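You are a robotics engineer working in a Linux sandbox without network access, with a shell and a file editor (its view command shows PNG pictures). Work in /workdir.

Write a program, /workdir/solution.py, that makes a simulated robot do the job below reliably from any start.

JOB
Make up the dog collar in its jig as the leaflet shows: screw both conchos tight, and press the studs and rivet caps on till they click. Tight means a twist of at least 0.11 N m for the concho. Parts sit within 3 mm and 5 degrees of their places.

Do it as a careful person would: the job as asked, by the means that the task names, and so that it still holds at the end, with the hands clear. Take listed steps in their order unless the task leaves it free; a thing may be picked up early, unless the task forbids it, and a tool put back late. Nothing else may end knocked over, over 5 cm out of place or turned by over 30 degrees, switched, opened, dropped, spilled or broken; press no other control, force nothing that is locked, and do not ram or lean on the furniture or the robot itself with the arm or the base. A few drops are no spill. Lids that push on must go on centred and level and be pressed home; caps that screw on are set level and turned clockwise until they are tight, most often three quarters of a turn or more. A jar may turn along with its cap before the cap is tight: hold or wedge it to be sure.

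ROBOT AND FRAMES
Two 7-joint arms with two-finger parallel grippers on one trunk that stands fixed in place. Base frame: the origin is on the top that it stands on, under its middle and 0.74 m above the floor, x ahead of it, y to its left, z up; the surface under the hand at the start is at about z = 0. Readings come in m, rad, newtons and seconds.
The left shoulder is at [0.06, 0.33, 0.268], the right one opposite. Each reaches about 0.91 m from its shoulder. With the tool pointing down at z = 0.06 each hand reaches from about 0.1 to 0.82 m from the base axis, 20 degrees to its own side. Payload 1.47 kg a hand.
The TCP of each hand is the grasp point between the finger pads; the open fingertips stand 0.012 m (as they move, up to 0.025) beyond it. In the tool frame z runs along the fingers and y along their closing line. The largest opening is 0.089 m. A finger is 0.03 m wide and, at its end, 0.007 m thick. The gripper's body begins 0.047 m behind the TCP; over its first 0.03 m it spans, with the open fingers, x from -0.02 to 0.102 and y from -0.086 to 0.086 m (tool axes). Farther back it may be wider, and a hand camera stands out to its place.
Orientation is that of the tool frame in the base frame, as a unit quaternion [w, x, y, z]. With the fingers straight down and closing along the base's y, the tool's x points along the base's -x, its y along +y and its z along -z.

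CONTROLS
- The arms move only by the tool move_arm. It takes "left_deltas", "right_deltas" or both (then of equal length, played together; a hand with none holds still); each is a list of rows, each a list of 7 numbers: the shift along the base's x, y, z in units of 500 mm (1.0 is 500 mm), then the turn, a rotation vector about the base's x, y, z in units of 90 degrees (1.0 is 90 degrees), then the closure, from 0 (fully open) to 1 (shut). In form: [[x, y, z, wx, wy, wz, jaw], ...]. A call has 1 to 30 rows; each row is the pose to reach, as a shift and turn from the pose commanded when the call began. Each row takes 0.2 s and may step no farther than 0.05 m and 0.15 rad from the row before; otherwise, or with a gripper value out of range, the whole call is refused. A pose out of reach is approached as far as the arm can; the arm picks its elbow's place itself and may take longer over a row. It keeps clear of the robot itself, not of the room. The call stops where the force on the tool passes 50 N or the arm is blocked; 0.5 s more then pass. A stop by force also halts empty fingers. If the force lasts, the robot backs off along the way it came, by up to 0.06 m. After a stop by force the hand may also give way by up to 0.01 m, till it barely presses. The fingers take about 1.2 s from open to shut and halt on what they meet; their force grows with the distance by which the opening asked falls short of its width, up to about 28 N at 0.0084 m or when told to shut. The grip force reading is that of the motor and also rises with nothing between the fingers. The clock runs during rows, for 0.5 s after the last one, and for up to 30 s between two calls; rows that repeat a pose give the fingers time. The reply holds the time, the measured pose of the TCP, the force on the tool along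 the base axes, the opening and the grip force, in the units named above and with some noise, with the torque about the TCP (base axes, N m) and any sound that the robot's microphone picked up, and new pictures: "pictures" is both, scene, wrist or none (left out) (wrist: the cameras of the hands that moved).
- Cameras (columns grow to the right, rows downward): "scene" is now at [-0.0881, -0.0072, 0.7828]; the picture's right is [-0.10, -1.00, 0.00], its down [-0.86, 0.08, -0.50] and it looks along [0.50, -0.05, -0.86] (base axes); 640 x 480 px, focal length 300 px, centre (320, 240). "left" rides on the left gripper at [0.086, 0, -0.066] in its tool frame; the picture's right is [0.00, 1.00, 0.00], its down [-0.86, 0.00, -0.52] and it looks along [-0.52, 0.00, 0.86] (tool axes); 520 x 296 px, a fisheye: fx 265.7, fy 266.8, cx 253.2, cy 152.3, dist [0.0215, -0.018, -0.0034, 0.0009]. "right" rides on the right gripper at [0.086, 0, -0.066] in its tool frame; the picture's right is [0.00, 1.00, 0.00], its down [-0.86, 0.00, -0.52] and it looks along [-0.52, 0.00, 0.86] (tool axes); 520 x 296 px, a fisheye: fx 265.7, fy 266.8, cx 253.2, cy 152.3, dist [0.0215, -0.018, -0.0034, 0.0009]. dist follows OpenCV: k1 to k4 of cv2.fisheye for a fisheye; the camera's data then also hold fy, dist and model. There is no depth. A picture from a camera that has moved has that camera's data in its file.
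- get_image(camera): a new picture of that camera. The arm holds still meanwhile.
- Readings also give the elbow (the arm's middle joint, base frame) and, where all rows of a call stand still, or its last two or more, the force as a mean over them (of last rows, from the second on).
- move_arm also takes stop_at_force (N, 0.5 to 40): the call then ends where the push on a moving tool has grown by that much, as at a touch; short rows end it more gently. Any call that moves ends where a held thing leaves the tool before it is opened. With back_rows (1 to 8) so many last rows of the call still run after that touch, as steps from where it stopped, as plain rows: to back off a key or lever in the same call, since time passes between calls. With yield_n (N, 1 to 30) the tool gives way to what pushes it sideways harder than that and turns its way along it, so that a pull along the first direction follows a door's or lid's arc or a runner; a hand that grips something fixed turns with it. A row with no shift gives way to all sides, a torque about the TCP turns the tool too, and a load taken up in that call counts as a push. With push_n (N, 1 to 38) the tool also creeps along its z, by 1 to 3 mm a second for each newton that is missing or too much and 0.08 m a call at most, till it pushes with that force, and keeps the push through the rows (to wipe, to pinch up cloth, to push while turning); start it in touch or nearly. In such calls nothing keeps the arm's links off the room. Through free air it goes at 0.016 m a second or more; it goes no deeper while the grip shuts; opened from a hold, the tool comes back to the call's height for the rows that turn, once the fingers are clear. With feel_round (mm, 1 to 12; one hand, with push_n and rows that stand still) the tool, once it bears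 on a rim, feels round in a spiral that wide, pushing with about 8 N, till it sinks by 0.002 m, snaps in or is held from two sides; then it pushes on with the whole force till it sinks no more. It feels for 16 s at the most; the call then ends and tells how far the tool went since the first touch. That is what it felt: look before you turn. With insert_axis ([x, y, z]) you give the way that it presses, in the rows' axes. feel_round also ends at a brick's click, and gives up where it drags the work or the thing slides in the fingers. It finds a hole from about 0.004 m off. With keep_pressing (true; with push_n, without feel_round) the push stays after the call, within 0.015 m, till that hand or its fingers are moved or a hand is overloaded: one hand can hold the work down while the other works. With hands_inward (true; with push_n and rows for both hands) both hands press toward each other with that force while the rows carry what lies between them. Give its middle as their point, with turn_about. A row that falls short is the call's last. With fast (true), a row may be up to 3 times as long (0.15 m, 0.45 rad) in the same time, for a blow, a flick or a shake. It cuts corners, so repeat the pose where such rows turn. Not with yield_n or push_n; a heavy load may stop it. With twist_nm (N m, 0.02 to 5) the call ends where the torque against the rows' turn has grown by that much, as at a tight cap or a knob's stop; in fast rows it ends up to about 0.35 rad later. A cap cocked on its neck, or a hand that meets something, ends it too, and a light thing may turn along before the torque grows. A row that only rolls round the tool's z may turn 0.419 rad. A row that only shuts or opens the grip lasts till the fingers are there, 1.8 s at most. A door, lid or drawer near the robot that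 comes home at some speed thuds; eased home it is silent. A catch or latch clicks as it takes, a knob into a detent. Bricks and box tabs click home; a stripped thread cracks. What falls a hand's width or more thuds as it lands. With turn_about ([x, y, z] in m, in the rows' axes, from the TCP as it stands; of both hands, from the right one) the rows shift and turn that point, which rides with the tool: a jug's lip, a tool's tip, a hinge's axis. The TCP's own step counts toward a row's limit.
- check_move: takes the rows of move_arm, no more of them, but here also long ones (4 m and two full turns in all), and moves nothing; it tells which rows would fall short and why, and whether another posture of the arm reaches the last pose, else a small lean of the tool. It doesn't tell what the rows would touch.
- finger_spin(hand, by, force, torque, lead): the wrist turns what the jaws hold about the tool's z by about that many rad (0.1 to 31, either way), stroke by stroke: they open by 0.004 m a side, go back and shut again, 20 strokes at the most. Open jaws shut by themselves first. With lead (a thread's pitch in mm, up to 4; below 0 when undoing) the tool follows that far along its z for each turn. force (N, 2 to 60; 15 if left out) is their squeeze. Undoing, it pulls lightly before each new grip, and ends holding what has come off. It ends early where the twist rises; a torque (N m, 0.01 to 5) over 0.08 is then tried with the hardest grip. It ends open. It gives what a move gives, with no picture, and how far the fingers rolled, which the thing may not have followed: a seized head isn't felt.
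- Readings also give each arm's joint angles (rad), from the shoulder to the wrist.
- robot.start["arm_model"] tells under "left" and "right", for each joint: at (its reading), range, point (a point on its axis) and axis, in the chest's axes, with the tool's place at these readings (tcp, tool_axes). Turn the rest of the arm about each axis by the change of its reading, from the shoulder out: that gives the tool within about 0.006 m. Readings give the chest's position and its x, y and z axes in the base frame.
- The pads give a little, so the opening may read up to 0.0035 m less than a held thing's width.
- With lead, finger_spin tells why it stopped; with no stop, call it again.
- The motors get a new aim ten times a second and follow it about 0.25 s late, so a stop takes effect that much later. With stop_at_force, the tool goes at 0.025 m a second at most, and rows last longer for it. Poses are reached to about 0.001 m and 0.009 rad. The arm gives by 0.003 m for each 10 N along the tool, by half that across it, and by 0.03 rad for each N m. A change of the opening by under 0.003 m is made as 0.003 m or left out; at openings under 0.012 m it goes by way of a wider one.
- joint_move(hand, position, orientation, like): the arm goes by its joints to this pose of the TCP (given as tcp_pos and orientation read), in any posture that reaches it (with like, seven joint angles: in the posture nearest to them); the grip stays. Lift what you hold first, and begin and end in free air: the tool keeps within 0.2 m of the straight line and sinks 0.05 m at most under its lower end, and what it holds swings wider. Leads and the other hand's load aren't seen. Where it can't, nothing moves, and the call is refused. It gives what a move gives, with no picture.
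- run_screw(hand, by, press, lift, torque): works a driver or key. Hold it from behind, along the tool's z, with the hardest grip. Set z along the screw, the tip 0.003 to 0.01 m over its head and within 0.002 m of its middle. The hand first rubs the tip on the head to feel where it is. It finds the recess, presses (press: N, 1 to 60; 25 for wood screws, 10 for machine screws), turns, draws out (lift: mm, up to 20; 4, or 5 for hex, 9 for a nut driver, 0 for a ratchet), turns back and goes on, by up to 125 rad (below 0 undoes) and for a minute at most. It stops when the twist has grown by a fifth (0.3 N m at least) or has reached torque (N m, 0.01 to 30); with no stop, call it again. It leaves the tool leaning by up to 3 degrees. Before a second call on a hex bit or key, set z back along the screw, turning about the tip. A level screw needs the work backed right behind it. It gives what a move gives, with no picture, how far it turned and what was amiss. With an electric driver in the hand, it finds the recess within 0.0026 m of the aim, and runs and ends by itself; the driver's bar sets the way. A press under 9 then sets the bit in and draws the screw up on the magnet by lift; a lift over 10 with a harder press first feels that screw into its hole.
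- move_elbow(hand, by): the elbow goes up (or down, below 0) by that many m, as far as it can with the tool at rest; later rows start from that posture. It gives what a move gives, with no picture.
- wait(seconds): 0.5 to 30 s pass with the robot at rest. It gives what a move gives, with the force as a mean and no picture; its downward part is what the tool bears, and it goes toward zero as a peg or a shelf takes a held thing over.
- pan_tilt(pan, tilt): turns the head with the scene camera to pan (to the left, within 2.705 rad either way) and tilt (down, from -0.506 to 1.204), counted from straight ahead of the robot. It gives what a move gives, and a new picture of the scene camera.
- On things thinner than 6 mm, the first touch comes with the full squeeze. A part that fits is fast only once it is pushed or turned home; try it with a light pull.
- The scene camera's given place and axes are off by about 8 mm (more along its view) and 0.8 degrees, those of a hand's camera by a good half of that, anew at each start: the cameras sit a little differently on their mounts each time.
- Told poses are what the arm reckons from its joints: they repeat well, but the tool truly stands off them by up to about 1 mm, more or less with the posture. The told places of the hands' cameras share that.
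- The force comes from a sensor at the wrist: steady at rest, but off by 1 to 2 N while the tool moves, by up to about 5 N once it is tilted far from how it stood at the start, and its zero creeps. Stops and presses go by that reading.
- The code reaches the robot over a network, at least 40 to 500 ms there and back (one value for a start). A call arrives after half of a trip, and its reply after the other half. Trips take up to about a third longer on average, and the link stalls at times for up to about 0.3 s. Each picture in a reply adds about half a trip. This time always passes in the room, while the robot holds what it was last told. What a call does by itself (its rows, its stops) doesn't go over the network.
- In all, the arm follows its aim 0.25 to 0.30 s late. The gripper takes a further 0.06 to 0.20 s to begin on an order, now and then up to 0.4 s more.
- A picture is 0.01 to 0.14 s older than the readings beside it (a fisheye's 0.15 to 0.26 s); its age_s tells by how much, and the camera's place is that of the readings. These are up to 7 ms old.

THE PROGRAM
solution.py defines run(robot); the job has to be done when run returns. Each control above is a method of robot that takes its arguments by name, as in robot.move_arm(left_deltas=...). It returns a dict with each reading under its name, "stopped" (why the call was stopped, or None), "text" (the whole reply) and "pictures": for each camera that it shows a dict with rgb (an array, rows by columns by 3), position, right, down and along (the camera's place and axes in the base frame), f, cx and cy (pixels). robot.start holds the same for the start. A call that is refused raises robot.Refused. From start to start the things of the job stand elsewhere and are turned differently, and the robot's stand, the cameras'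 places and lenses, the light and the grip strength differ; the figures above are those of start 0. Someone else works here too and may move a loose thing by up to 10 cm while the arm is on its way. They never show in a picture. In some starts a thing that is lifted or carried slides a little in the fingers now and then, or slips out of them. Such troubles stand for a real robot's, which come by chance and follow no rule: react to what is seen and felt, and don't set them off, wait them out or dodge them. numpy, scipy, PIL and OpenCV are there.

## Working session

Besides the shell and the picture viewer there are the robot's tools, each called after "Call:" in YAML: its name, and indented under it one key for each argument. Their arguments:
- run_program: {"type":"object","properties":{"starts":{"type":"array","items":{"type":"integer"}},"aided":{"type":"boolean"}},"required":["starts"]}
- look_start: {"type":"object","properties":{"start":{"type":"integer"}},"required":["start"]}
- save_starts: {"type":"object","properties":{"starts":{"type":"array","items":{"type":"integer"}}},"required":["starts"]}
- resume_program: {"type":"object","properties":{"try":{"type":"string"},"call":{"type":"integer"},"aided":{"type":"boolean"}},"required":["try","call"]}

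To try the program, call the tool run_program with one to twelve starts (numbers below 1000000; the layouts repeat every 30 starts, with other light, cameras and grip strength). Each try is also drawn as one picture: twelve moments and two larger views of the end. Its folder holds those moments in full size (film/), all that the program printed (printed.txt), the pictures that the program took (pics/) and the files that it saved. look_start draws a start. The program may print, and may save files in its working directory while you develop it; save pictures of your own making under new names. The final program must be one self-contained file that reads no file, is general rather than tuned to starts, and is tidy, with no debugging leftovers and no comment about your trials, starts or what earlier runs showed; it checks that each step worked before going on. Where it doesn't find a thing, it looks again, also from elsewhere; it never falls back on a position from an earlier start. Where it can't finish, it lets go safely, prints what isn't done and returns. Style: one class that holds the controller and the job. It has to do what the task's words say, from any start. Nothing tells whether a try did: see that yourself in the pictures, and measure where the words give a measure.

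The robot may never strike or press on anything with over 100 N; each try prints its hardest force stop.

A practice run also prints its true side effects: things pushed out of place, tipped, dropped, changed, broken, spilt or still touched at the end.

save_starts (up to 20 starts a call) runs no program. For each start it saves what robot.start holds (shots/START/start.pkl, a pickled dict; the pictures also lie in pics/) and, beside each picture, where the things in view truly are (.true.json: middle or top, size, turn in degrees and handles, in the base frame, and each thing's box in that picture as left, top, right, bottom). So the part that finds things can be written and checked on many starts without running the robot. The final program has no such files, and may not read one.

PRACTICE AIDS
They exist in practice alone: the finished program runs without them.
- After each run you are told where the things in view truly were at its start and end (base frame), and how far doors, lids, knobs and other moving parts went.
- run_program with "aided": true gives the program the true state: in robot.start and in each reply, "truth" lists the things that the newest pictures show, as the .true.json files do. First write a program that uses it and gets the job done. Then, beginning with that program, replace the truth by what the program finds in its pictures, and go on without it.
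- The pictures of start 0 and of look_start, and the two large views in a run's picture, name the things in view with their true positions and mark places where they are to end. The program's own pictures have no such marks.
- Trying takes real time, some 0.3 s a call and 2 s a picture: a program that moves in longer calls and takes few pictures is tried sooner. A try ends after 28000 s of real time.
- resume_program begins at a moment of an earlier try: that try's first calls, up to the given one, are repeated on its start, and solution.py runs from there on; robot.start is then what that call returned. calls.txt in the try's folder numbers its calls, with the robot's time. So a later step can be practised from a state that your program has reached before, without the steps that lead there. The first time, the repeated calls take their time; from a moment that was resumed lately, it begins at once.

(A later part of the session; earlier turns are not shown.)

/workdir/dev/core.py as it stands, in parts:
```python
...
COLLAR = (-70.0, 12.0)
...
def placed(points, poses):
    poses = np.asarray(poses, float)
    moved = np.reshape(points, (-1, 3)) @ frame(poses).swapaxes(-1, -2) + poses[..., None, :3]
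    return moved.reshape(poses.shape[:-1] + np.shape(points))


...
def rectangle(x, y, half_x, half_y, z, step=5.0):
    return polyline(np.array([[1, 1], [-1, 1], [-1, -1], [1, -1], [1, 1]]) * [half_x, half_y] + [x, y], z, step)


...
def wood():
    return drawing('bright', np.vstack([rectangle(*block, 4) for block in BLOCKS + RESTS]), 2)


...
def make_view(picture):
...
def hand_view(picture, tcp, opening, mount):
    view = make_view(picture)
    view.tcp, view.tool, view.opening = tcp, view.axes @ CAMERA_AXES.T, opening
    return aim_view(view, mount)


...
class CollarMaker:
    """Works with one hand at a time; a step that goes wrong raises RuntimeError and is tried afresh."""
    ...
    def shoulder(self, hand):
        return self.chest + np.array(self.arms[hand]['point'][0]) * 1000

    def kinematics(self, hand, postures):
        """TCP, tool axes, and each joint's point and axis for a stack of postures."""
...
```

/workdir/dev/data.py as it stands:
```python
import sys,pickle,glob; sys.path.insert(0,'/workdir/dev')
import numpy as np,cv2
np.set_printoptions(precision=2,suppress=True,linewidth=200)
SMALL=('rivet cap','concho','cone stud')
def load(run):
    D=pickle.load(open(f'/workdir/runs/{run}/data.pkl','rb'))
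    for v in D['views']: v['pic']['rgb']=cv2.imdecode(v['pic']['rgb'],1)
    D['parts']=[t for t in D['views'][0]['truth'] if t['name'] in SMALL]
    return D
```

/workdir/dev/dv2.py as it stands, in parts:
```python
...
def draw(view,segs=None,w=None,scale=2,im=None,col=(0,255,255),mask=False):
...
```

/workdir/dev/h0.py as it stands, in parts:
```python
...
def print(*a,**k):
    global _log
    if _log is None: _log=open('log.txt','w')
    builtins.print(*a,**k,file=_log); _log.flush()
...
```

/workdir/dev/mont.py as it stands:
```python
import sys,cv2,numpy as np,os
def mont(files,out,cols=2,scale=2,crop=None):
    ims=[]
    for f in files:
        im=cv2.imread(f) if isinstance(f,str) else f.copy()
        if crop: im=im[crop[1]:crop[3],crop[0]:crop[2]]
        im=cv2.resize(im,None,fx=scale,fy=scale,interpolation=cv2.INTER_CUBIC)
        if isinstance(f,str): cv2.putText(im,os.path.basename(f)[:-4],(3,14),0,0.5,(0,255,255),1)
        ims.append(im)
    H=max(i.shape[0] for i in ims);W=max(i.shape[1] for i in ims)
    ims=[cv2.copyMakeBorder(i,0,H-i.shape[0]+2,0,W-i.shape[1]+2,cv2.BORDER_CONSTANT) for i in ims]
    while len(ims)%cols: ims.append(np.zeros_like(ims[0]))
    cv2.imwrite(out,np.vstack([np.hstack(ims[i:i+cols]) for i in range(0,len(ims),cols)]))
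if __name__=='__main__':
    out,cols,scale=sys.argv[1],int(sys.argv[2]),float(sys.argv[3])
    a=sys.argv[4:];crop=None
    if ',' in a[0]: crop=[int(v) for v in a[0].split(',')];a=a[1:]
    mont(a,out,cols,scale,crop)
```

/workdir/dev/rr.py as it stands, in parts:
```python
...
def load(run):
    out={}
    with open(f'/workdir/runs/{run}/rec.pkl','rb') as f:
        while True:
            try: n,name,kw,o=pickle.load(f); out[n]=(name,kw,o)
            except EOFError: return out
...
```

```bash
cd /workdir && dev/lg 014_start18 1 | grep -v FORCESTOP | grep -v 'REFUSED' | awk 'NR<=125' | cut -c1-170; tail -1 runs/014_start18/log.txt; tail -1 runs/014_start9/log.txt; ls -la --time-style=full-iso runs/014_start18/{core_used.txt,log.txt} runs/014_start9/{core_used.txt,log.txt}
```

```text
== 0 t=0 cpu=0 survey
 mount q 1.20 [279.5 -54.7 0. ] [0. 0. 0.]
 mount q 1.29 [279.7 -54.9 0. ] [-0. 0. 0.]
 board [279.7 -54.9 0. ] [-0. 0. 0.] leaflet [480. 5. 0.] [-0.1 0. -59. ] mounts [-2.7 -3.4 3.3 -0.2 0.4 0.3] [4.5 2.6 5.1 -0.4 -0.3 0.1]
 <stud [258.4 -278.7 19.3] tilt 90 az -18 q 0.55 d 0.46>
 <stud [314.7 -45.2 18.8] tilt 90 az 160 q 0.48 d 0.37>
 <concho [331.9 -316.8 18.5] tilt 1 az 175 q 0.72 d 0.46>
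 <stud [319.3 239.4 19.7] tilt 90 az -17 q 0.49 d 0.45>
 <stud [287.5 -270. 20.8] tilt 0 az 142 q 0.52 d 0.31>
 <concho [418. -131.9 6.5] tilt 6 az -158 q 0.76 d 0.58>
 <stud [412. -272. 7.7] tilt 77 az 140 q 0.52 d 0.65>
 <cap [439.4 156.1 5.8] tilt 0 az 90 q 0.48 d 0.80>
 <cap [325.5 -100.8 18.5] tilt 0 az 21 q 0.70 d 0.65>
 <stud [412.2 84.3 8.8] tilt 0 az 176 q 0.32 d 0.19>
 <spool [249.6 -479.9 21.3] tilt 0 az 24 q 1.34 d 0.00>
 <spool [319.7 -480. 21. ] tilt 0 az 172 q 1.16 d 0.00>
== 42 t=90 cpu=92 lay strap
 closed 48 right aim [363.1 -55.2 44.3] at [363.1 -54.9 44.6] x [0.0, 1.0, 0.0] width 32.9 for 33.0
!! SETBACK 52 lay seat_flat register register the jig is not where it was
 let go 57 at [363.3 -54.6 44.9] lean -0 strap F [0.3, 0.3, 0.2]
== 58 t=145 cpu=93 lay strap
 found 62 strap [363.4 -55.1 25.7] [-0.1 0.2 -2.3] TRUE [364. -55. 24.] tilt 0 yaw -90.0 err [-0.6 -0.1 1.7] seat [209.7 -42.9 20. ]
 closed 68 right aim [362.7 -55. 44.4] at [362.5 -55.3 44.8] x [0.0, 1.0, 0.0] width 33.3 for 33.0
!! SETBACK 72 lay seat_flat register register the jig is not where it was
 let go 77 at [362.9 -55.4 45.1] lean 0 strap F [0.5, 0.2, 0.2]
== 78 t=175 cpu=94 lay strap
 found 82 strap [364. -54.6 25.6] [-0.3 0.1 4. ] TRUE [364. -54. 24.] tilt 0 yaw -90.0 err [-0. -0.6 1.6] seat [209.7 -42.9 20. ]
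 closed 88 right aim [365.7 -29.6 44.5] at [365.8 -29.4 44.9] x [0.01, 1.0, 0.0] width 33.3 for 33.0
 felt 95 True calls 2 aim [209.1 -17.6 42.8] at [209.3 -17.1 42.6] entered<44.3 grip [-25.7 0.3 19.3]
 let go 96 at [209.3 -17.1 42.6] lean 0 strap F [0.4, 0.4, -0.4]
 found 101 strap [209.7 -42.2 19.6] [-0.1 0.1 3.3] TRUE [210. -42. 18.] tilt 0 yaw -90.0 err [-0.3 -0.2 1.6] seat [209.4 -43.3 19.9]
== 101 t=214 cpu=96 lay plate
 closed 107 right aim [288. 20. 36.4] at [287.8 20.7 36.4] x [-1.0, 0.0, 0.0] width 72.0 for 72.6
 felt 114 True calls 2 aim [211. -42.6 38.3] at [211. -42.1 38.7] entered<39.8 grip [0.6 0.1 13.4]
 let go 115 at [211. -42.1 38.7] lean -0 plate F [0.0, 0.0, -0.1]
 found 120 plate [211. -42.4 21. ] [0. 0.6 0.8] TRUE [211. -42. 21.] tilt 0 yaw -90.0 err [0. -0.4 0. ] seat [210.5 -42.5 21.4]
== 120 t=245 cpu=98 fasten cap on post 5
 examined 126 <cap [326.2 -101.4 18.2] tilt 0 az 114 q 0.66 d 0.63> TRUE cap [326. -101. 18.] tilt 0 yaw -84.0 err [0.2 -0.4 0.2]
 closed 132 right aim [325.9 -101.3 38.6] at [325.7 -101.5 38.6] x [0.99, 0.16, 0.0] width 12.7 for 12.6
 holds [0.2 0. 20.4] [0.0, 0.0, -1.0] direct True margin 9.0
 felt 137 True calls 2 aim [209.9 -19.8 49.1] at [210.2 -19.5 49.9] entered<52.4 grip [0.1 0. 20.4]
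 let go 138 at [210.2 -19.5 49.9] lean -0 <cap [210.1 -19.4 24.7] tilt 0 az -0 q 0.66 d 0.63> F [0.0, 0.4, 0.0]
 . 142 move_arm [213.5 -18.4 57.3] [-3.1, -4.1, 15.2] heard: snap
 pressed 143 True clicked before False
== 143 t=287 cpu=100 fasten cap on post 6
 examined 149 <cap [439.3 155.3 6.2] tilt 0 az -151 q 0.74 d 0.59> TRUE cap [439. 156. 6.] tilt 0 yaw 66.0 err [0.3 -0.7 0.2]
 closed 155 right aim [439.1 155.2 26.5] at [439.3 155.4 26.6] x [0.27, 0.96, 0.0] width 12.7 for 12.6
 holds [-0.3 0. 20.4] [0.0, 0.0, -1.0] direct True margin 9.0
 felt 160 True calls 2 aim [210. -67.4 49.1] at [210.1 -67.6 49.5] entered<52.4 grip [-0.1 0. 20.4]
 let go 161 at [210.1 -67.6 49.5] lean -0 <cap [210.1 -67.7 24.7] tilt 0 az 45 q 0.74 d 0.59> F [0.5, 0.5, 0.0]
 . 166 move_arm [214.2 -67.3 57.2] [-4.0, -8.4, 26.1] heard: snap
 pressed 167 True clicked before False
== 167 t=333 cpu=103 lay rosette
 closed 173 right aim [288. -155.4 43.1] at [287.8 -155.3 43.8] x [0.71, 0.71, 0.0] width 35.9 for 35.5
 felt 180 True calls 2 aim [209.4 53. 46.5] at [209.3 53. 47. ] entered<48.0 grip [0.4 0.4 19.8]
 let go 181 at [209.3 53. 47. ] lean -0 rosette F [0.2, 0.1, 0.0]
 found 186 rosette [209.5 52.7 22.8] [-0.3 0. -2.3] TRUE [210. 53. 21.] tilt 0 yaw -90.0 err [-0.5 -0.3 1.8] seat [209.9 52.9 23.2]
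== 186 t=364 cpu=105 fasten concho on post 3
 examined 192 <concho [417.4 -132.1 7. ] tilt 1 az -23 q 0.79 d 0.11> TRUE concho [418. -132. 7.] tilt 0 yaw -46.0 err [-0.6 -0.1 -0. ]
 closed 198 right aim [421.7 -132.3 26.2] at [421.5 -132.5 25.9] x [-0.99, 0.15, 0.0] width 24.9 for 25.0
 holds [3.9 0. 18.9] [0.0, 0.0, -1.0] direct True margin 9.0
 felt 203 True calls 2 aim [210. 48.8 49.6] at [209.9 48.8 51.1] entered<52.4 grip [3.6 0. 18.9]
 let go 204 at [209.9 48.8 51.1] lean 0 <concho [209.8 52.3 24.7] tilt 0 az 0 q 0.79 d 0.11> F [0.0, -0.1, 0.3]
 . 207 finger_spin [210.5 52. 50.8] [-0.2, 0.3, -0.5] fingers rolled: 18.85 | strokes: 7
 . 209 finger_spin [209.9 52.8 51.6] [-0.3, 0.4, 0.0] fingers rolled: 6.161 | strokes: 5 | stopped: the twist at the wrist rose to the torque asked for
== 210 t=518 cpu=108 lay rosette
 closed 217 left aim [287. -215.3 43.1] at [286.9 -215.4 43. ] x [-0.71, -0.71, 0.0] width 35.9 for 35.5
 felt 224 True calls 2 aim [209.2 -138.7 45.5] at [209.2 -139. 45.3] entered<47.0 grip [-0.3 0.1 19. ]
 let go 225 at [209.2 -139. 45.3] lean -0 rosette F [0.0, -0.2, -0.2]
 found 230 rosette [210. -138. 22.6] [0.1 0. 2.3] TRUE [210. -139. 21.] tilt 0 yaw -90.0 err [-0. 1. 1.6] seat [209.4 -138.3 23. ]
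== 230 t=555 cpu=111 fasten concho on post 8
 examined 236 <concho [331.3 -316.9 19.6] tilt 161 az -94 q 0.34 d 0.80> TRUE concho [332. -317. 19.] tilt 0 yaw -166.0 err [-0.7 0.1 0.6]
 closed 244 right aim [330.9 -325.5 38.6] at [331.7 -325.5 38.6] x [-0.07, -1.0, 0.0] width 24.9 for 25.0
 holds [-8. 0. 19.] [0.32, 0.0, 0.95] direct False margin 9.0
 let go 249 at [367.2 -17. 40.8] lean 68 <concho [374.5 -29.7 20.4] tilt 93 az -60 q 0.34 d 0.80> F [0.4, -1.0, 1.6]
== 250 t=600 cpu=117 fasten concho on post 8
 examined 257 <concho [373.9 -27.2 24.8] tilt 81 az 118 q 0.48 d 0.34> TRUE concho [374. -27. 24.] tilt 81 yaw -148.0 err [-0.1 -0.2 0.8]
 closed 263 right aim [371.4 -21.3 45.2] at [372.3 -21.2 45. ] x [-0.46, 0.89, 0.0] width 24.9 for 25.0
 holds [-6.1 -0. 20.2] [0.99, -0.0, -0.15] direct False margin 9.0
 let go 269 at [369.4 -27.5 38.9] lean 60 <concho [362.2 -15. 20.4] tilt 21 az 120 q 0.48 d 0.34> F [-1.4, 3.1, -0.2]
== 270 t=644 cpu=125 fasten concho on post 8
 examined 277 <concho [363.3 -17.3 18.7] tilt 0 az -140 q 0.78 d 0.32> TRUE concho [363. -17. 19.] tilt 0 yaw -125.0 err [0.3 -0.3 -0.3]
 closed 284 left aim [363.2 -17.3 38.3] at [363. -16.9 38.4] x [0.35, 0.94, 0.0] width 24.9 for 25.0
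 holds [-0.3 0. 19.7] [0.0, 0.0, -1.0] direct True margin 9.0
 felt 289 True calls 2 aim [209.9 -137.9 50.4] at [210.2 -137.8 51.7] entered<53.2 grip [-0.9 0. 19.7]
 let go 290 at [210.2 -137.8 51.7] lean 0 <concho [210. -138.6 24.8] tilt 0 az -97 q 0.78 d 0.32> F [0.1, -0.3, -0.4]
 . 293 finger_spin [209.2 -138.2 51.2] [0.0, -0.4, -0.5] fingers rolled: 21.118 | strokes: 7
 . 295 finger_spin [209.4 -138.3 52.7] [-0.2, -0.4, -0.5] fingers rolled: 4.119 | strokes: 4 | stopped: the twist at the wrist rose to the torque asked for
== 296 t=792 cpu=130 lay tab
 closed 302 left aim [360.3 193.8 43.8] at [360.5 193.5 43.9] x [-0.01, -1.0, 0.0] width 22.0 for 22.0
 felt 315 True calls 8 aim [210.5 119.2 47. ] at [210.3 121.1 46.9] entered<48.5 grip [-14.1 1.4 18.9]
 let go 316 at [210.3 121.1 46.9] lean 0 tab F [-0.2, -0.6, -0.4]
 found 321 tab [210.2 134.4 23.4] [-0.3 -0.3 2.8] TRUE [210. 134. 34.] tilt 0 yaw -91.0 err [0.2 0.4 -10.6] seat [209.1 133.3 24.6]
== 321 t=830 cpu=132 fasten stud on post 1
 examined 331 <stud [412. 83.8 9. ] tilt 1 az 61 q 0.22 d 0.00> TRUE stud [413. 84. 9.] tilt 0 yaw -8.0 err [-1. -0.2 -0. ]
 closed 339 right aim [416.9 84.1 26.3] at [417. 84.4 26.5] x [-1.0, -0.03, 0.0] width 13.7 for 13.6
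 holds [4.2 0. 17.5] [0.0, 0.0, -1.0] direct True margin 9.0
 felt 344 True calls 2 aim [210.1 118.8 51.2] at [209.6 119.2 51.4] entered<54.0 grip [3.9 0. 17.5]
 let go 345 at [209.6 119.2 51.4] lean 0 <stud [209.6 123.1 24.6] tilt 0 az 0 q 0.22 d 0.00> F [0.4, 0.6, 0.1]
 . 349 move_arm [214.4 124.6 65.8] [-1.2, -5.8, 16.3] heard: snap
 pressed 350 True clicked before False
== 350 t=895 cpu=141 fasten stud on post 2
 examined 356 <stud [320.2 238.3 19. ] tilt 90 az -17 q 0.58 d 0.33> TRUE stud [320. 239. 19.] tilt 90 yaw -18.0 err [0.2 -0.7 0. ]
 closed 362 right aim [326. 236.2 39.8] at [325.7 236.2 39.8] x [0.96, -0.29, 0.0] width 14.1 for 13.6
 holds [-6. -0. 20.8] [1.0, -0.0, -0.01] direct False margin 9.0
!! SETBACK 365 fasten set_down travel swing command joint_move was refused: it found no way there; nothing moved
 let go 371 at [362.5 108.2 36.6] lean 68 <stud [374.6 96.2 20.1] tilt 22 az -44 q 0.58 d 0.33> F [0.2, 0.1, 1.8]
 . 372 move_arm [362.8 108. 72.2] [-0.3, 0.0, 2.0] right hand out of reach, approached as far as the arm can: row 3 (row 3: the arm would meet the other arm; short by 0.0
 . 373 move_arm [362.7 108. 71.9] [-0.3, -0.1, 1.9] right hand out of reach, approached as far as the arm can: row 1 (row 1: the arm would meet the other arm; short by 0.
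== 373 t=942 cpu=151 fasten stud on post 2
 examined 380 <stud [371.4 98.2 20.8] tilt 0 az -12 q 0.40 d 0.17> TRUE stud [372. 99. 21.] tilt 0 yaw 137.0 err [-0.6 -0.8 -0.2]
 closed 386 right aim [371.6 98.6 38.1] at [371.4 98.8 38. ] x [0.67, 0.74, 0.0] width 14.1 for 13.6
 holds [-0.1 0. 17.2] [0.0, 0.0, -1.0] direct True margin 9.0
 felt 391 True calls 2 aim [209.9 90.8 46.8] at [210. 91.4 47.1] entered<49.9 grip [-0.4 0. 17.2]
 let go 392 at [210. 91.4 47.1] lean 0 <stud [210. 91. 33.4] tilt 0 az -135 q 0.40 d 0.17> F [0.7, 0.6, -0.4]
 pressed 399 False clicked before False
!! SETBACK 399 fasten the stud on post 2 is not fast
== 399 t=988 cpu=154 fasten stud on post 2
 stands_on True
 pressed 414 False clicked before False
!! SETBACK 414 fasten the stud on post 2 is not fast
== 414 t=1018 cpu=156 fasten stud on post 2
 stands_on True
 pressed 429 False clicked before False
!! SETBACK 429 fasten the stud on post 2 is not fast
END 2403 4229.2 454.888722627
END 1525 2893.1 286.341303427
-rw-r--r-- 1 agent agent  75013 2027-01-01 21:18:53.405393357 +0000 runs/014_start18/core_used.txt
-rw-r--r-- 1 agent agent 142214 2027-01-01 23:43:16.556825676 +0000 runs/014_start18/log.txt
-rw-r--r-- 1 agent agent  75013 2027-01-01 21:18:53.407670958 +0000 runs/014_start9/core_used.txt
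-rw-r--r-- 1 agent agent  85636 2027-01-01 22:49:42.354182866 +0000 runs/014_start9/log.txt
```

```bash
cd /workdir && grep -h 'SETBACK\|GAVE\|stands_on\|reach' runs/014_start18/log.txt | sed -E 's/joint_move was refused.*/REF/; s/ +/ /g' | awk '{k=$0; gsub(/[0-9]+/,"",k); if(k!=p) print; p=k}' | cut -c1-120 | head -60; cat > /tmp/q.py <<'EOF'
from rr import *
from core import *
for run in ('014_start9','014_start18'):
    R=load(run); m=CollarMaker(SimpleNamespace(start=R[0][2])); prev=R[0][2]; rows=[]
    for n in sorted(R):
        name,kw,o=R[n]
        if name=='joint_move':
            h=kw['hand']; q=np.array(kw['like']); oh='left' if h=='right' else 'right'
            def links(h,q):
                tcp,tool,P,_=m.kinematics(h,q[None]); P=P[0]
                return np.vstack([np.linspace(P[1],P[3],8),np.linspace(P[3],P[5],12),np.linspace(P[5],tcp[0],8)])
            a=links(h,q); b=links(oh,np.array(prev[oh+'_joint angles']))
            d=np.linalg.norm(a[:,None]-b,axis=2); c=np.hypot(a[:,0],a[:,1])
            rows.append((n,'refused' in o,h[0],round(d.min()),tuple(map(int,np.unravel_index(d.argmin(),d.shape))),round(c.min()),a[c.argmin()].round().tolist(),(np.array(kw['position'])*1000).round().tolist()))
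        if 'refused' not in o: prev=o
    ref=[r for r in rows if r[1]]; seen=set()
    for r in ref:
        k=tuple(np.round(np.array(r[7])/30))
        if k not in seen: print(*r)
        seen.add(k)
    ok=[r for r in rows if not r[1]]
    print('ok nearest arm'); [print(*r) for r in sorted(ok,key=lambda r:r[3])[:4]]
    print('ok nearest column'); [print(*r) for r in sorted(ok,key=lambda r:r[5])[:4]]
EOF
dev/py /tmp/q.py
```

```text
!! SETBACK 52 lay seat_flat register register the jig is not where it was
!! SETBACK 365 fasten set_down travel swing command REF
 . 372 move_arm [362.8 108. 72.2] [-0.3, 0.0, 2.0] right hand out of reach, approached as far as the arm can: row 3 (row
 . 373 move_arm [362.7 108. 71.9] [-0.3, -0.1, 1.9] right hand out of reach, approached as far as the arm can: row 1 (ro
!! SETBACK 399 fasten the stud on post 2 is not fast
 stands_on True
!! SETBACK 414 fasten the stud on post 2 is not fast
 stands_on True
!! SETBACK 429 fasten the stud on post 2 is not fast
 stands_on True
!! SETBACK 444 fasten the stud on post 2 is not fast
 stands_on True
!! SETBACK 459 fasten the stud on post 2 is not fast
 stands_on True
!! SETBACK 474 fasten the stud on post 2 is not fast
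 stands_on True
!! SETBACK 489 fasten the stud on post 2 is not fast
 stands_on True
!! SETBACK 504 fasten the stud on post 2 is not fast
 stands_on True
!! SETBACK 519 fasten the stud on post 2 is not fast
 stands_on True
!! SETBACK 534 fasten the stud on post 2 is not fast
 stands_on True
!! SETBACK 550 fasten the stud on post 2 is not fast
 stands_on False
!! SETBACK 638 fasten put_on the stud does not go onto its post
!! GAVE UP stud on post 2
!! SETBACK 670 fasten the stud on post 4 is not fast
 stands_on True
!! SETBACK 685 fasten the stud on post 4 is not fast
 stands_on False
!! SETBACK 793 fasten put_on the stud does not go onto its post
!! SETBACK 979 fasten set_down travel swing command REF
!! GAVE UP stud on post 4
!! SETBACK 1106 fasten the stud on post 9 is not fast
 stands_on False
!! SETBACK 1138 fasten take_part take_part plan_part choose no hand can get there
!! SETBACK 1220 fasten put_on the stud does not go onto its post
!! SETBACK 1795 fasten set_down travel swing command REF
!! GAVE UP stud on post 9
!! SETBACK 1882 fasten the stud on post 10 is not fast
 stands_on False
!! SETBACK 1988 fasten put_on the stud does not go onto its post
!! GAVE UP stud on post 10
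426 True r 219 (23, 1) 117 [116.0, -14.0, 416.0] [149.0, 167.0, 102.0]
776 True l 170 (22, 0) 139 [131.0, 47.0, 433.0] [215.0, -289.0, 88.0]
790 True l 179 (19, 2) 135 [134.0, 18.0, 431.0] [281.0, -169.0, 120.0]
993 True l 195 (19, 0) 152 [146.0, 41.0, 375.0] [311.0, -60.0, 73.0]
ok nearest arm
774 False l 192 (22, 0) 151 [143.0, 49.0, 432.0] [241.0, -284.0, 88.0]
783 False l 193 (22, 0) 154 [145.0, 50.0, 403.0] [259.0, -321.0, 86.0]
781 False l 194 (22, 0) 155 [145.0, 55.0, 411.0] [258.0, -314.0, 88.0]
276 False r 199 (22, 0) 157 [153.0, -33.0, 413.0] [259.0, 303.0, 87.0]
ok nearest column
270 False r 232 (22, 2) 122 [120.0, -22.0, 412.0] [154.0, 157.0, 94.0]
349 False r 219 (23, 1) 123 [118.0, -35.0, 432.0] [159.0, 173.0, 102.0]
364 False r 219 (23, 1) 123 [118.0, -35.0, 432.0] [159.0, 173.0, 102.0]
381 False r 248 (22, 2) 128 [127.0, -14.0, 402.0] [159.0, 138.0, 102.0]
365 True r 145 (19, 0) 117 [117.0, -9.0, 361.0] [339.0, 124.0, 71.0]
366 True r 154 (19, 0) 123 [118.0, -37.0, 375.0] [351.0, 124.0, 71.0]
979 True l 266 (19, 0) 185 [175.0, 62.0, 389.0] [370.0, -3.0, 72.0]
981 True l 239 (19, 0) 172 [163.0, 54.0, 384.0] [346.0, -19.0, 72.0]
982 True l 230 (19, 0) 166 [157.0, 54.0, 388.0] [334.0, -19.0, 72.0]
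1795 True l 152 (19, 0) 126 [122.0, 32.0, 366.0] [319.0, -91.0, 73.0]
ok nearest arm
368 False r 172 (19, 0) 132 [130.0, -18.0, 370.0] [363.0, 108.0, 71.0]
559 False l 180 (22, 0) 145 [139.0, 41.0, 425.0] [232.0, -296.0, 89.0]
1816 False l 192 (19, 0) 148 [141.0, 46.0, 385.0] [353.0, -79.0, 73.0]
1115 False l 207 (22, 0) 159 [151.0, 49.0, 430.0] [258.0, -281.0, 88.0]
ok nearest column
539 False r 275 (19, 4) 126 [123.0, -29.0, 382.0] [149.0, 96.0, 97.0]
229 False l 267 (21, 3) 128 [122.0, 36.0, 396.0] [154.0, -113.0, 92.0]
368 False r 172 (19, 0) 132 [130.0, -18.0, 370.0] [363.0, 108.0, 71.0]
1109 False l 214 (23, 0) 133 [132.0, 17.0, 425.0] [180.0, -191.0, 97.0]
```

```bash
cd /workdir && cat > /tmp/q.py <<'EOF'
from rr import *
from core import *
np.set_printoptions(precision=2)
for run in ('014_start9','014_start18'):
    R=load(run); m=CollarMaker(SimpleNamespace(start=R[0][2])); prev=R[0][2]; rows=[]
    for n in sorted(R):
        name,kw,o=R[n]
        if name=='joint_move':
            h=kw['hand']; q=np.array(kw['like']); oh='left' if h=='right' else 'right'
            q0=np.array(prev[h+'_joint angles'])
            tcp,tool,P,_=m.kinematics(h,np.linspace(q0,q,20))
            a=np.concatenate([np.linspace(P[:,3],P[:,5],12),np.linspace(P[:,5],tcp,8)])
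            d=np.linalg.norm(a-m.shoulder(oh),axis=2).min(0); c=np.hypot(a[...,0],a[...,1]).min(0)
            rows.append((n,'refused' in o,h[0],d[[0,-1]].round(),round(d.min()),c[[0,-1]].round(),round(c.min()),q0,q))
        if 'refused' not in o: prev=o
    ref=[r for r in rows if r[1]]; seen=set()
    for r in ref:
        k=(r[4]//15,r[6]//10)
        if k not in seen: print(*r)
        seen.add(k)
    ok=[r for r in rows if not r[1]]
    print('ok',sorted(r[4] for r in ok)[:12],sorted(r[6] for r in ok)[:12])
EOF
dev/py /tmp/q.py;  dev/py rr.py 014_start18 972-979 | cut -c1-220
```

```text
426 True r [289. 220.] 220 [159. 117.] 117 [ 1.28  0.17 -0.02  2.23  0.01  0.75  0.73] [ 1.39  0.28 -0.    2.07  0.    0.79  0.35]
776 True l [193. 170.] 170 [153. 139.] 139 [ 1.27  0.73  0.02  1.41 -0.02  1.01  0.24] [1.33 0.72 0.   1.42 0.   1.   2.37]
790 True l [194. 193.] 190 [156. 135.] 135 [ 1.26  0.9   0.02  1.13 -0.02  1.11 -0.18] [ 1.34  0.7   0.    1.39 -0.42  1.51  1.15]
993 True l [370. 195.] 195 [216. 152.] 152 [ 1.    0.19  0.06  2.26 -0.08  0.77 -0.49] [ 1.28  0.98 -0.    1.25 -0.53  1.92  2.68]
ok [192, 193, 193, 194, 194, 199, 199, 202, 205, 205, 205, 218] [122, 122, 123, 123, 126, 126, 128, 130, 130, 131, 132, 132]
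365 True r [224. 145.] 145 [154. 117.] 117 [ 1.28  0.7  -0.01  1.38 -0.42  1.49  1.89] [ 1.4   0.96  0.    1.35 -0.87  1.71  2.48]
366 True r [224. 154.] 154 [154. 123.] 123 [ 1.28  0.7  -0.01  1.38 -0.42  1.49  1.89] [ 1.38  0.97 -0.    1.34 -0.89  1.7   2.47]
979 True l [407. 266.] 266 [249. 185.] 185 [ 0.87  0.33  0.07  2.04 -0.12  1.03 -0.25] [ 1.17  0.91  0.    1.42 -0.64  1.85  2.66]
981 True l [406. 239.] 239 [248. 172.] 172 [ 0.87  0.31  0.07  2.03 -0.12  1.05 -0.26] [ 1.21  0.93 -0.    1.37 -0.6   1.88  2.67]
982 True l [406. 230.] 230 [248. 166.] 166 [ 0.87  0.31  0.07  2.03 -0.12  1.05 -0.26] [ 1.23  0.92 -0.    1.4  -0.58  1.88  2.69]
983 True l [406. 226.] 226 [248. 156.] 156 [ 0.87  0.31  0.07  2.03 -0.12  1.05 -0.26] [ 1.27  0.8  -0.    1.63 -0.76  1.7   2.64]
988 True l [406. 222.] 222 [248. 137.] 137 [ 0.87  0.31  0.07  2.03 -0.12  1.05 -0.26] [ 1.33  0.7   0.    1.82 -0.92  1.55  2.62]
991 True l [406. 223.] 223 [248. 159.] 159 [ 0.87  0.31  0.07  2.03 -0.12  1.05 -0.26] [ 1.26  0.85 -0.    1.53 -0.77  1.72  2.6 ]
992 True l [406. 248.] 248 [248. 177.] 177 [ 0.87  0.31  0.07  2.03 -0.12  1.05 -0.26] [ 1.2   0.95 -0.    1.35 -0.62  1.88  2.66]
996 True l [406. 228.] 228 [248. 144.] 144 [ 0.87  0.31  0.07  2.03 -0.12  1.05 -0.26] [ 1.31  0.7  -0.    1.81 -0.93  1.54  2.61]
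1008 True l [406. 241.] 241 [248. 147.] 147 [ 0.87  0.31  0.07  2.03 -0.12  1.05 -0.26] [ 1.3   0.67 -0.    1.88 -0.94  1.51  2.63]
ok [172, 172, 180, 180, 191, 192, 207, 207, 209, 211, 212, 212] [126, 127, 128, 128, 129, 132, 132, 133, 133, 135, 135, 135]
972 1984.1 l joint  p[341.4 -25.  86.8] F[-0.2 -0.3 -1. ] w88.7 g0.0 
973 1985.2 l move_ 2r[0. 0. 0.] {'pictures': 'wrist'} p[341.4 -24.9 86.9] F[-0.3 -0.4 -0.9] w88.7 g0.0 
974 1987.3 l move_ 6r[0.1  0.2 -10. ] p[341.3 -24.5 76.6] F[-0.2 -0.6 -0.9] w22.8 g0.0 
975 1988.7 l move_ 3r[0.  0. -22.] p[341.7 -24.7 54.2] F[-0.1 -0.6 -0.8] w22.8 g0.0 
976 1990.6 l move_ 6r[-0.1  0.1 -13. ] {'stop_at_force': 7} p[341.5 -24.7 41.5] F[-0.4 -0.5 -1. ] w22.8 g0.1 
977 1991.9 l move_ 1r[0. 0. 0.] p[341.4 -24.8 41.7] F[-0.7 -0.8 -0.7] w13.7 g27.3 
978 1993.2 l move_ 3r[0.1 -0.1 40. ] p[341.7 -24.  82.1] F[0. -0.3 -1. ] w13.7 g28.4 
979 joint_move REFUSED
```

```bash
cd /workdir && cat > /tmp/q.py <<'EOF'
from rr import *
from core import *
np.set_printoptions(precision=2)
for run in ('014_start9','014_start18'):
    R=load(run); m=CollarMaker(SimpleNamespace(start=R[0][2])); prev=R[0][2]; k=0
    for n in sorted(R):
        name,kw,o=R[n]
        if name=='joint_move':
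            h=kw['hand']; q=np.array(kw['like']); q0=np.array(prev[h+'_joint angles'])
            tcp,tool,P,_=m.kinematics(h,np.linspace(q0,q,21))
            if tool[-1,2,2]>-0.8 and not(982<n<1020 and 'refused' in o):
                line=np.linspace(tcp[0],tcp[-1],21)
                print(n,'REF' if 'refused' in o else 'ok ',h[0],q0,q,'dev',np.linalg.norm(tcp-line,axis=1).max().round(),'zmin',tcp[:,2].min().round(), '' if 'refused' in o else np.abs(np.array(o[h+'_joint angles'])-q).max().round(2))
        if 'refused' not in o: prev=o
print(np.array(m.arms['left']['range']).T)
EOF
dev/py /tmp/q.py | sed -E 's/ +/ /g' | cut -c1-170
```

```text
288 ok r [ 1.25 0.64 -0. 1.47 -0.36 1.51 1.52] [ 1.29 0.84 -0. 1.56 -0.74 1.74 2.63] dev 10.0 zmin 72.0 0.01
441 ok r [ 1.2 0.83 0.01 1.15 -0.29 1.69 2.44] [ 1.23 0.92 0. 1.4 -0.58 1.88 2.69] dev 10.0 zmin 72.0 0.03
677 ok r [ 0.37 -0.38 -0.01 2.89 -0.01 0.63 -0.93] [ 0.44 0.48 -0. 2.15 1.05 1.33 -2.65] dev 31.0 zmin 66.0 0.06
722 ok l [ 0.84 0.59 0.06 1.56 0.41 1.4 -2.35] [ 0.56 0.56 -0. 2.01 0.93 1.43 -2.64] dev 10.0 zmin 73.0 0.05
793 ok l [ 0.87 0.61 0.04 1.54 0.44 1.44 -1.35] [ 0.55 0.59 0. 2.02 0.96 1.47 -2.67] dev 11.0 zmin 72.0 0.05
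995 ok l [ 1. 0.17 0.06 2.25 -0.08 0.8 -0.49] [ 0.66 0.63 0. 1.83 0.77 1.51 -2.61] dev 37.0 zmin 58.0 0.05
1216 ok l [ 0.65 0.18 0.07 2.17 0.48 1.17 -2.01] [ 0.5 0.48 0. 2.15 1.11 1.31 -2.64] dev 13.0 zmin 73.0 0.06
1412 ok l [ 1.07 0.31 0.03 2.06 -0.1 0.93 -0.36] [ 0.79 0.27 -0. 2.07 0.49 1.3 -1.43] dev 19.0 zmin 82.0 0.04
1413 ok l [ 0.75 0.27 0.04 2.07 0.48 1.3 -1.43] [ 0.51 0.53 -0. 2.13 1.15 1.35 -2.67] dev 16.0 zmin 72.0 0.03
1450 ok l [ 0.97 0.19 0.07 2.27 -0.03 0.68 -0.02] [ 1.26 0.98 0. 1.23 -0.54 1.92 2.67] dev 26.0 zmin 52.0 0.03
1493 ok l [ 0.66 0.18 0.05 2.15 -0.31 1.25 2.58] [ 1.21 0.71 0. 1.79 -0.8 1.62 2.66] dev 11.0 zmin 72.0 0.01
246 ok r [-0.01 -0.41 0.03 2.92 0.02 0.62 1.64] [ 1.22 0.72 0. 1.77 -0.8 1.63 2.65] dev 37.0 zmin 73.0 0.01
266 ok r [ 0.54 0.1 -0. 2.28 0.51 1.1 -1.85] [ 0.33 0.39 0. 2.26 1.15 1.2 -2.62] dev 13.0 zmin 74.0 0.02
365 REF r [ 1.28 0.7 -0.01 1.38 -0.42 1.49 1.89] [ 1.4 0.96 0. 1.35 -0.87 1.71 2.48] dev 10.0 zmin 71.0 
366 REF r [ 1.28 0.7 -0.01 1.38 -0.42 1.49 1.89] [ 1.38 0.97 -0. 1.34 -0.89 1.7 2.47] dev 10.0 zmin 71.0 
367 REF r [ 1.28 0.7 -0.01 1.38 -0.42 1.49 1.89] [ 1.38 0.97 -0. 1.34 -0.89 1.7 2.47] dev 10.0 zmin 71.0 
368 ok r [ 1.28 0.7 -0.01 1.38 -0.42 1.49 1.89] [ 1.35 0.92 0. 1.42 -0.91 1.66 2.49] dev 11.0 zmin 71.0 0.02
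706 ok l [ 0.75 0.22 0.03 2.11 0.43 1.22 -2.5 ] [ 0.59 0.58 0. 1.97 0.95 1.42 -2.62] dev 10.0 zmin 73.0 0.06
814 ok l [ 0.82 -0.02 0.04 2.51 -0.03 0.83 -0.12] [ 1.18 0.96 -0. 1.32 -0.64 1.88 2.64] dev 9.0 zmin 68.0 0.0
833 ok l [ 0.96 0.3 0.04 1.96 -0.23 1.34 2.14] [ 1.26 0.8 0. 1.63 -0.76 1.69 2.64] dev 12.0 zmin 72.0 0.02
871 ok l [ 0.99 0.42 -0. 1.81 -0.3 1.42 1.55] [ 1.16 0.9 0. 1.44 -0.64 1.84 2.66] dev 5.0 zmin 72.0 0.03
979 REF l [ 0.87 0.33 0.07 2.04 -0.12 1.03 -0.25] [ 1.17 0.91 0. 1.42 -0.64 1.85 2.66] dev 20.0 zmin 59.0 
981 REF l [ 0.87 0.31 0.07 2.03 -0.12 1.05 -0.26] [ 1.21 0.93 -0. 1.37 -0.6 1.88 2.67] dev 18.0 zmin 63.0 
982 REF l [ 0.87 0.31 0.07 2.03 -0.12 1.05 -0.26] [ 1.23 0.92 -0. 1.4 -0.58 1.88 2.69] dev 18.0 zmin 63.0 
1012 ok l [ 0.87 0.31 0.07 2.03 -0.12 1.05 -0.26] [ 1.12 1.02 -0. 1.2 -0.47 2.02 2.74] dev 14.0 zmin 65.0 0.01
1036 ok l [ 0.95 0.3 0.03 1.96 -0.18 1.32 2.46] [ 1.16 0.91 0. 1.43 -0.64 1.84 2.66] dev 8.0 zmin 72.0 0.03
1076 ok r [ 0.46 0.02 -0.02 2.38 0.52 1.17 -1.86] [ 0.26 0.43 0. 2.31 1.18 1.32 -2.74] dev 15.0 zmin 72.0 0.01
1127 ok l [ 1.29 0.61 -0. 1.54 -0.45 1.43 1.72] [ 1.31 0.74 0. 1.76 -0.93 1.55 2.59] dev 11.0 zmin 72.0 0.01
1775 ok l [0.98 0.44 0.04 1.86 0.04 1.1 0.18] [ 1.34 0.6 -0. 2.01 -1.12 1.39 2.62] dev 52.0 zmin 49.0 0.01
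1795 REF l [ 1.1 0.53 -0.02 1.64 -0.28 1.48 1.76] [ 1.37 1.01 -0. 1.24 -0.7 1.88 2.57] dev 7.0 zmin 73.0 
1796 ok l [ 1.1 0.53 -0.02 1.64 -0.28 1.48 1.76] [ 1.25 1. 0. 1.19 -0.56 1.93 2.64] dev 4.0 zmin 74.0 0.03
1816 ok l [ 1.07 0.4 -0.01 1.81 -0.12 1.34 2.12] [ 1.29 0.93 0. 1.34 -0.72 1.77 2.55] dev 12.0 zmin 73.0 0.02
1852 ok l [ 0.9 0.27 -0.01 2.16 0. 0.71 1.13] [ 1.18 0.99 -0. 1.23 -0.61 1.88 2.61] dev 29.0 zmin 49.0 0.03
2009 ok l [ 1.12 0.39 0.02 1.94 -0.14 1.05 -0.37] [ 0.83 0.33 0. 2. 0.49 1.35 -1.44] dev 19.0 zmin 82.0 0.08
2010 ok l [ 0.76 0.33 0.08 2. 0.47 1.34 -1.42] [ 0.54 0.54 -0. 2.1 1.18 1.34 -2.65] dev 17.0 zmin 72.0 0.05
2118 ok l [ 1.2 0.4 0.02 1.93 -0.19 1.03 -0.52] [ 0.88 0.33 0. 1.98 0.48 1.34 -1.5 ] dev 21.0 zmin 83.0 0.06
2119 ok l [ 0.83 0.34 0.06 1.98 0.46 1.34 -1.49] [ 0.57 0.56 -0. 2.07 1.2 1.34 -2.63] dev 19.0 zmin 72.0 0.05
2139 ok l [ 0.83 0.24 0.05 2.1 0.45 1.24 -1.75] [ 0.61 0.52 -0. 2.15 1.24 1.31 -2.66] dev 21.0 zmin 72.0 0.07
2176 ok l [ 1.08 0.29 0.06 2.12 -0.07 0.82 -0.38] [ 0.76 0.82 0. 1.49 0.65 1.7 -2.6 ] dev 30.0 zmin 54.0 0.07
2378 ok l [ 0.8 0.29 0.04 2.03 0.47 1.29 -1.53] [ 0.54 0.54 -0. 2.11 1.18 1.34 -2.65] dev 17.0 zmin 72.0 0.05
[[-3.05 -2.02 -3.05 -0.05 -3.05 -1.66 -3.05]
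 [ 3.05 2.06 3.05 3.16 3.05 3.11 3.05]]
```

```bash
cd /workdir && for r in 014_start9 014_start18; do grep ' register' runs/$r/log.txt | awk '{print $2,$3,$4,$5,$6,$7,$8,$9}' | sed -E 's/ +/ /g' | awk 'NR%3==0' | cut -c1-40 | tr '\n' ';'; echo; done; grep -A4 -B3 'SETBACK 52' runs/014_start18/log.txt | cut -c1-150; cd runs/014_start18/pics; ../../../dev/py mont.py /tmp/m.png 2 1.2 $PWD/052_right.png $PWD/092_right.png $PWD/111_right.png $PWD/342_right.png
```

```text
71 [280. -4.9 0.2] [-0. 0. 0.] change;138 [279.6 -4.8 0.4] [0.1 0. 0. ];184 [279.2 -4.4 0.5] [-0.1 0. 0. ];245 [279.8 -5.6 0.6] [-0. 0. 0.] change;308 [279.5 -5.2 0.8] [0. 0. 0.] change;556 [279.3 -4.3 0.7] [-0.1 0. 0. ];697 [279.8 -4.4 0.6] [-0.1 0. 0. ];850 [280.3 -4.7 0.4] [-0.2 0. 0. ];1020 [280.5 -3.5 0.4] [-0.2 0. 0. ];1143 [280.9 -4.1 0.6] [-0.2 0. 0. ];1324 [280.8 -2.7 0.6] [0. 0. 0.] change;1513 [280.9 -2.3 0.5] [-0.1 0. 0. ];
92 [279.4 -55.4 -0.1] [-0.1 0. 0. ];120 [279.9 -55.1 -0.3] [-0.1 0. 0. ];177 [279.9 -55.1 0.2] [-0. 0. 0.] change;221 [279.3 -54.3 -0. ] [0. 0. 0.];306 [279.3 -54.7 0.6] [0. 0. 0.] change;389 [279.4 -55.9 0.1] [-0.2 0. 0. ];660 [280.8 -53.1 0.6] [-0.1 0. 0. ];891 [280.7 -52.7 0.6] [-0. 0. 0.] change;1153 [280.6 -52. 0.1] [-0.2 0. 0. ];1276 [281.3 -53.7 0.7] [-0.1 0. 0. ];1420 [280.9 -53. 0.3] [-0.2 0. 0. ];1543 [280. -52. 0.4] [-0.2 0. 0. ];1687 [280.3 -52. 0.5] [-0.1 0. 0. ];1921 [279.6 -52.2 0.4] [0. 0. 0.] change;2064 [279.5 -51.4 0.8] [0.1 0. 0. ];2289 [279.1 -51.3 0.4] [0. 0. 0.] change;
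 closed 48 right aim [363.1 -55.2  44.3] at [363.1 -54.9  44.6] x [0.0, 1.0, 0.0] width 32.9 for 33.0
    fit bright red 1 q 0.50 moved [-0.2 -0.2 -0. ] [-0.  0.  0.]
    fit bright red 1 q 0.50 moved [-0.2 -0.2 -0. ] [-0.  0.  0.]
!! SETBACK 52 lay seat_flat register register the jig is not where it was
 let go 57 at [363.3 -54.6  44.9] lean -0 strap F [0.3, 0.3, 0.2]
== 58 t=145 cpu=93 lay strap
    fit bright 2 q 1.47 moved [ 0.2 -0.2  3.7] [-0.1  0.2 -2.3]
 found 62 strap [363.4 -55.1  25.7] [-0.1  0.2 -2.3] TRUE  [364. -55.  24.] tilt 0 yaw -90.0 err [-0.6 -0.1  1.7] seat [209.7 -42.9  20. ][ WARN:0@0.010] global loadsave.cpp:275 findDecoder imread_('/workdir/runs/014_start18/pics/052_right.png'): can't open/read file: check file path/integrity
Traceback (most recent call last):
  File "/workdir/dev/mont.py", line 18, in <module>
    mont(a,out,cols,scale,crop)
    ~~~~^^^^^^^^^^^^^^^^^^^^^^^
  File "/workdir/dev/mont.py", line 7, in mont
    im=cv2.resize(im,None,fx=scale,fy=scale,interpolation=cv2.INTER_CUBIC)
cv2.error: OpenCV(4.12.0) /io/opencv/modules/imgproc/src/resize.cpp:4208: error: (-215:Assertion failed) !ssize.empty() in function 'resize'
```

View /tmp/m.png

```text
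The path /tmp/m.png does not exist. Please provide a valid path.
```

```bash
cd /workdir && ls runs/014_start18/pics/*.png | wc -l; ls runs/014_start18/pics/ | grep png | tr '\n' ' ' | cut -c1-900; grep -c pictures runs/014_start18/calls.txt; sed -n '48,53p' runs/014_start18/calls.txt; dev/py -c "
from rr import *
R=load('014_start18'); print([n for n in R if R[n][2].get('pictures')][:40],len([n for n in R if R[n][2].get('pictures')]))"
```

```text
337
000_left.png 000_right.png 000_scene.png 006_scene.png 009_left.png 011_left.png 014_left.png 017_left.png 019_left.png 022_left.png 025_left.png 027_left.png 030_left.png 035_right.png 037_right.png 040_right.png 043_right.png 045_right.png 048_right.png 051_right.png 053_right.png 056_right.png 059_right.png 068_right.png 078_right.png 080_right.png 082_right.png 092_right.png 101_right.png 1029_left.png 1031_left.png 1033_left.png 1035_left.png 103_right.png 106_right.png 1082_left.png 1084_left.png 1086_left.png 1088_left.png 1090_left.png 1092_left.png 1106_left.png 1108_left.png 1110_left.png 1112_left.png 1125_left.png 1127_left.png 1129_left.png 1133_right.png 1146_right.png 1148_right.png 1150_right.png 1153_left.png 115_right.png 1160_left.png 1172_left.png 1175_left.png 1177_left.png 1179_left.png 1181_left.png 1183_left.png 1185_left.png 1199_left.png 1201_left.png 1203_left.
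0
48 129.9 s move_arm
49 131.0 s move_arm
50 132.0 s move_arm
51 134.0 s joint_move
52 135.2 s move_arm
53 136.7 s move_arm
[0, 5, 7, 9, 11, 13, 15, 17, 19, 21, 23, 26, 28, 30, 32, 34, 36, 38, 40, 42, 44, 52, 60, 62, 64, 72, 80, 82, 84, 92, 99, 101, 103, 111, 118, 120, 122, 124, 126, 128] 335
```

```bash
cd /workdir && cat >> dev/rr.py <<'EOF'
def with_pics(run):
    import glob,os
    R=load(run); fs=sorted(glob.glob(f'/workdir/runs/{run}/pics/*.png'),key=lambda f:int(os.path.basename(f).split('_')[0]))
    fs=[f for f in fs if not os.path.basename(f).startswith('000_')]
    ns=[(n,c) for n in sorted(R)[1:] for c in R[n][2].get('pictures',{})]
    fs=fs[len(fs)-len(ns):]
    for (n,c),f in zip(ns,fs):
        assert c in os.path.basename(f); R[n][2]['pictures'][c]['file']=f
    return R
def state(run,n):
    import glob,core
    f=[f for f in sorted(glob.glob(f'/workdir/runs/{run}/state_*.pkl')) if int(f[-8:-4])<=n][-1]
    m=core.CollarMaker.__new__(core.CollarMaker); m.__dict__.update(pickle.load(open(f,'rb'))); return m
def view(R,n,m):
    import core
    o=R[n][2]; (h,p),=o['pictures'].items(); p=dict(p,rgb=cv2.imread(p['file'])[...,::-1])
    v=core.make_view(p) if h=='scene' else core.hand_view(p,np.array(o[h+'_tcp_pos'])*1000,o[h+'_width']*1000,m.mounts[h])
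    v.n=n; v.hand=h; v.truth=o.get('truth'); return v
EOF
cat > /tmp/q.py <<'EOF'
from rr import *
from dv2 import draw,mont
from core import *
run='014_start18'; R=with_pics(run); m=state(run,50); ims=[]
for n in (52,92,111,342):
    v=view(R,n,m); ims.append(draw(v,placed(np.vstack([wood().segments,rectangle(COLLAR[0],-25,19,250,16.5,10)]),m.board),scale=1.5,mask=True))
mont(ims,'/tmp/m.png',2,1)
EOF
dev/py /tmp/q.py
```

```text
(no output)
```

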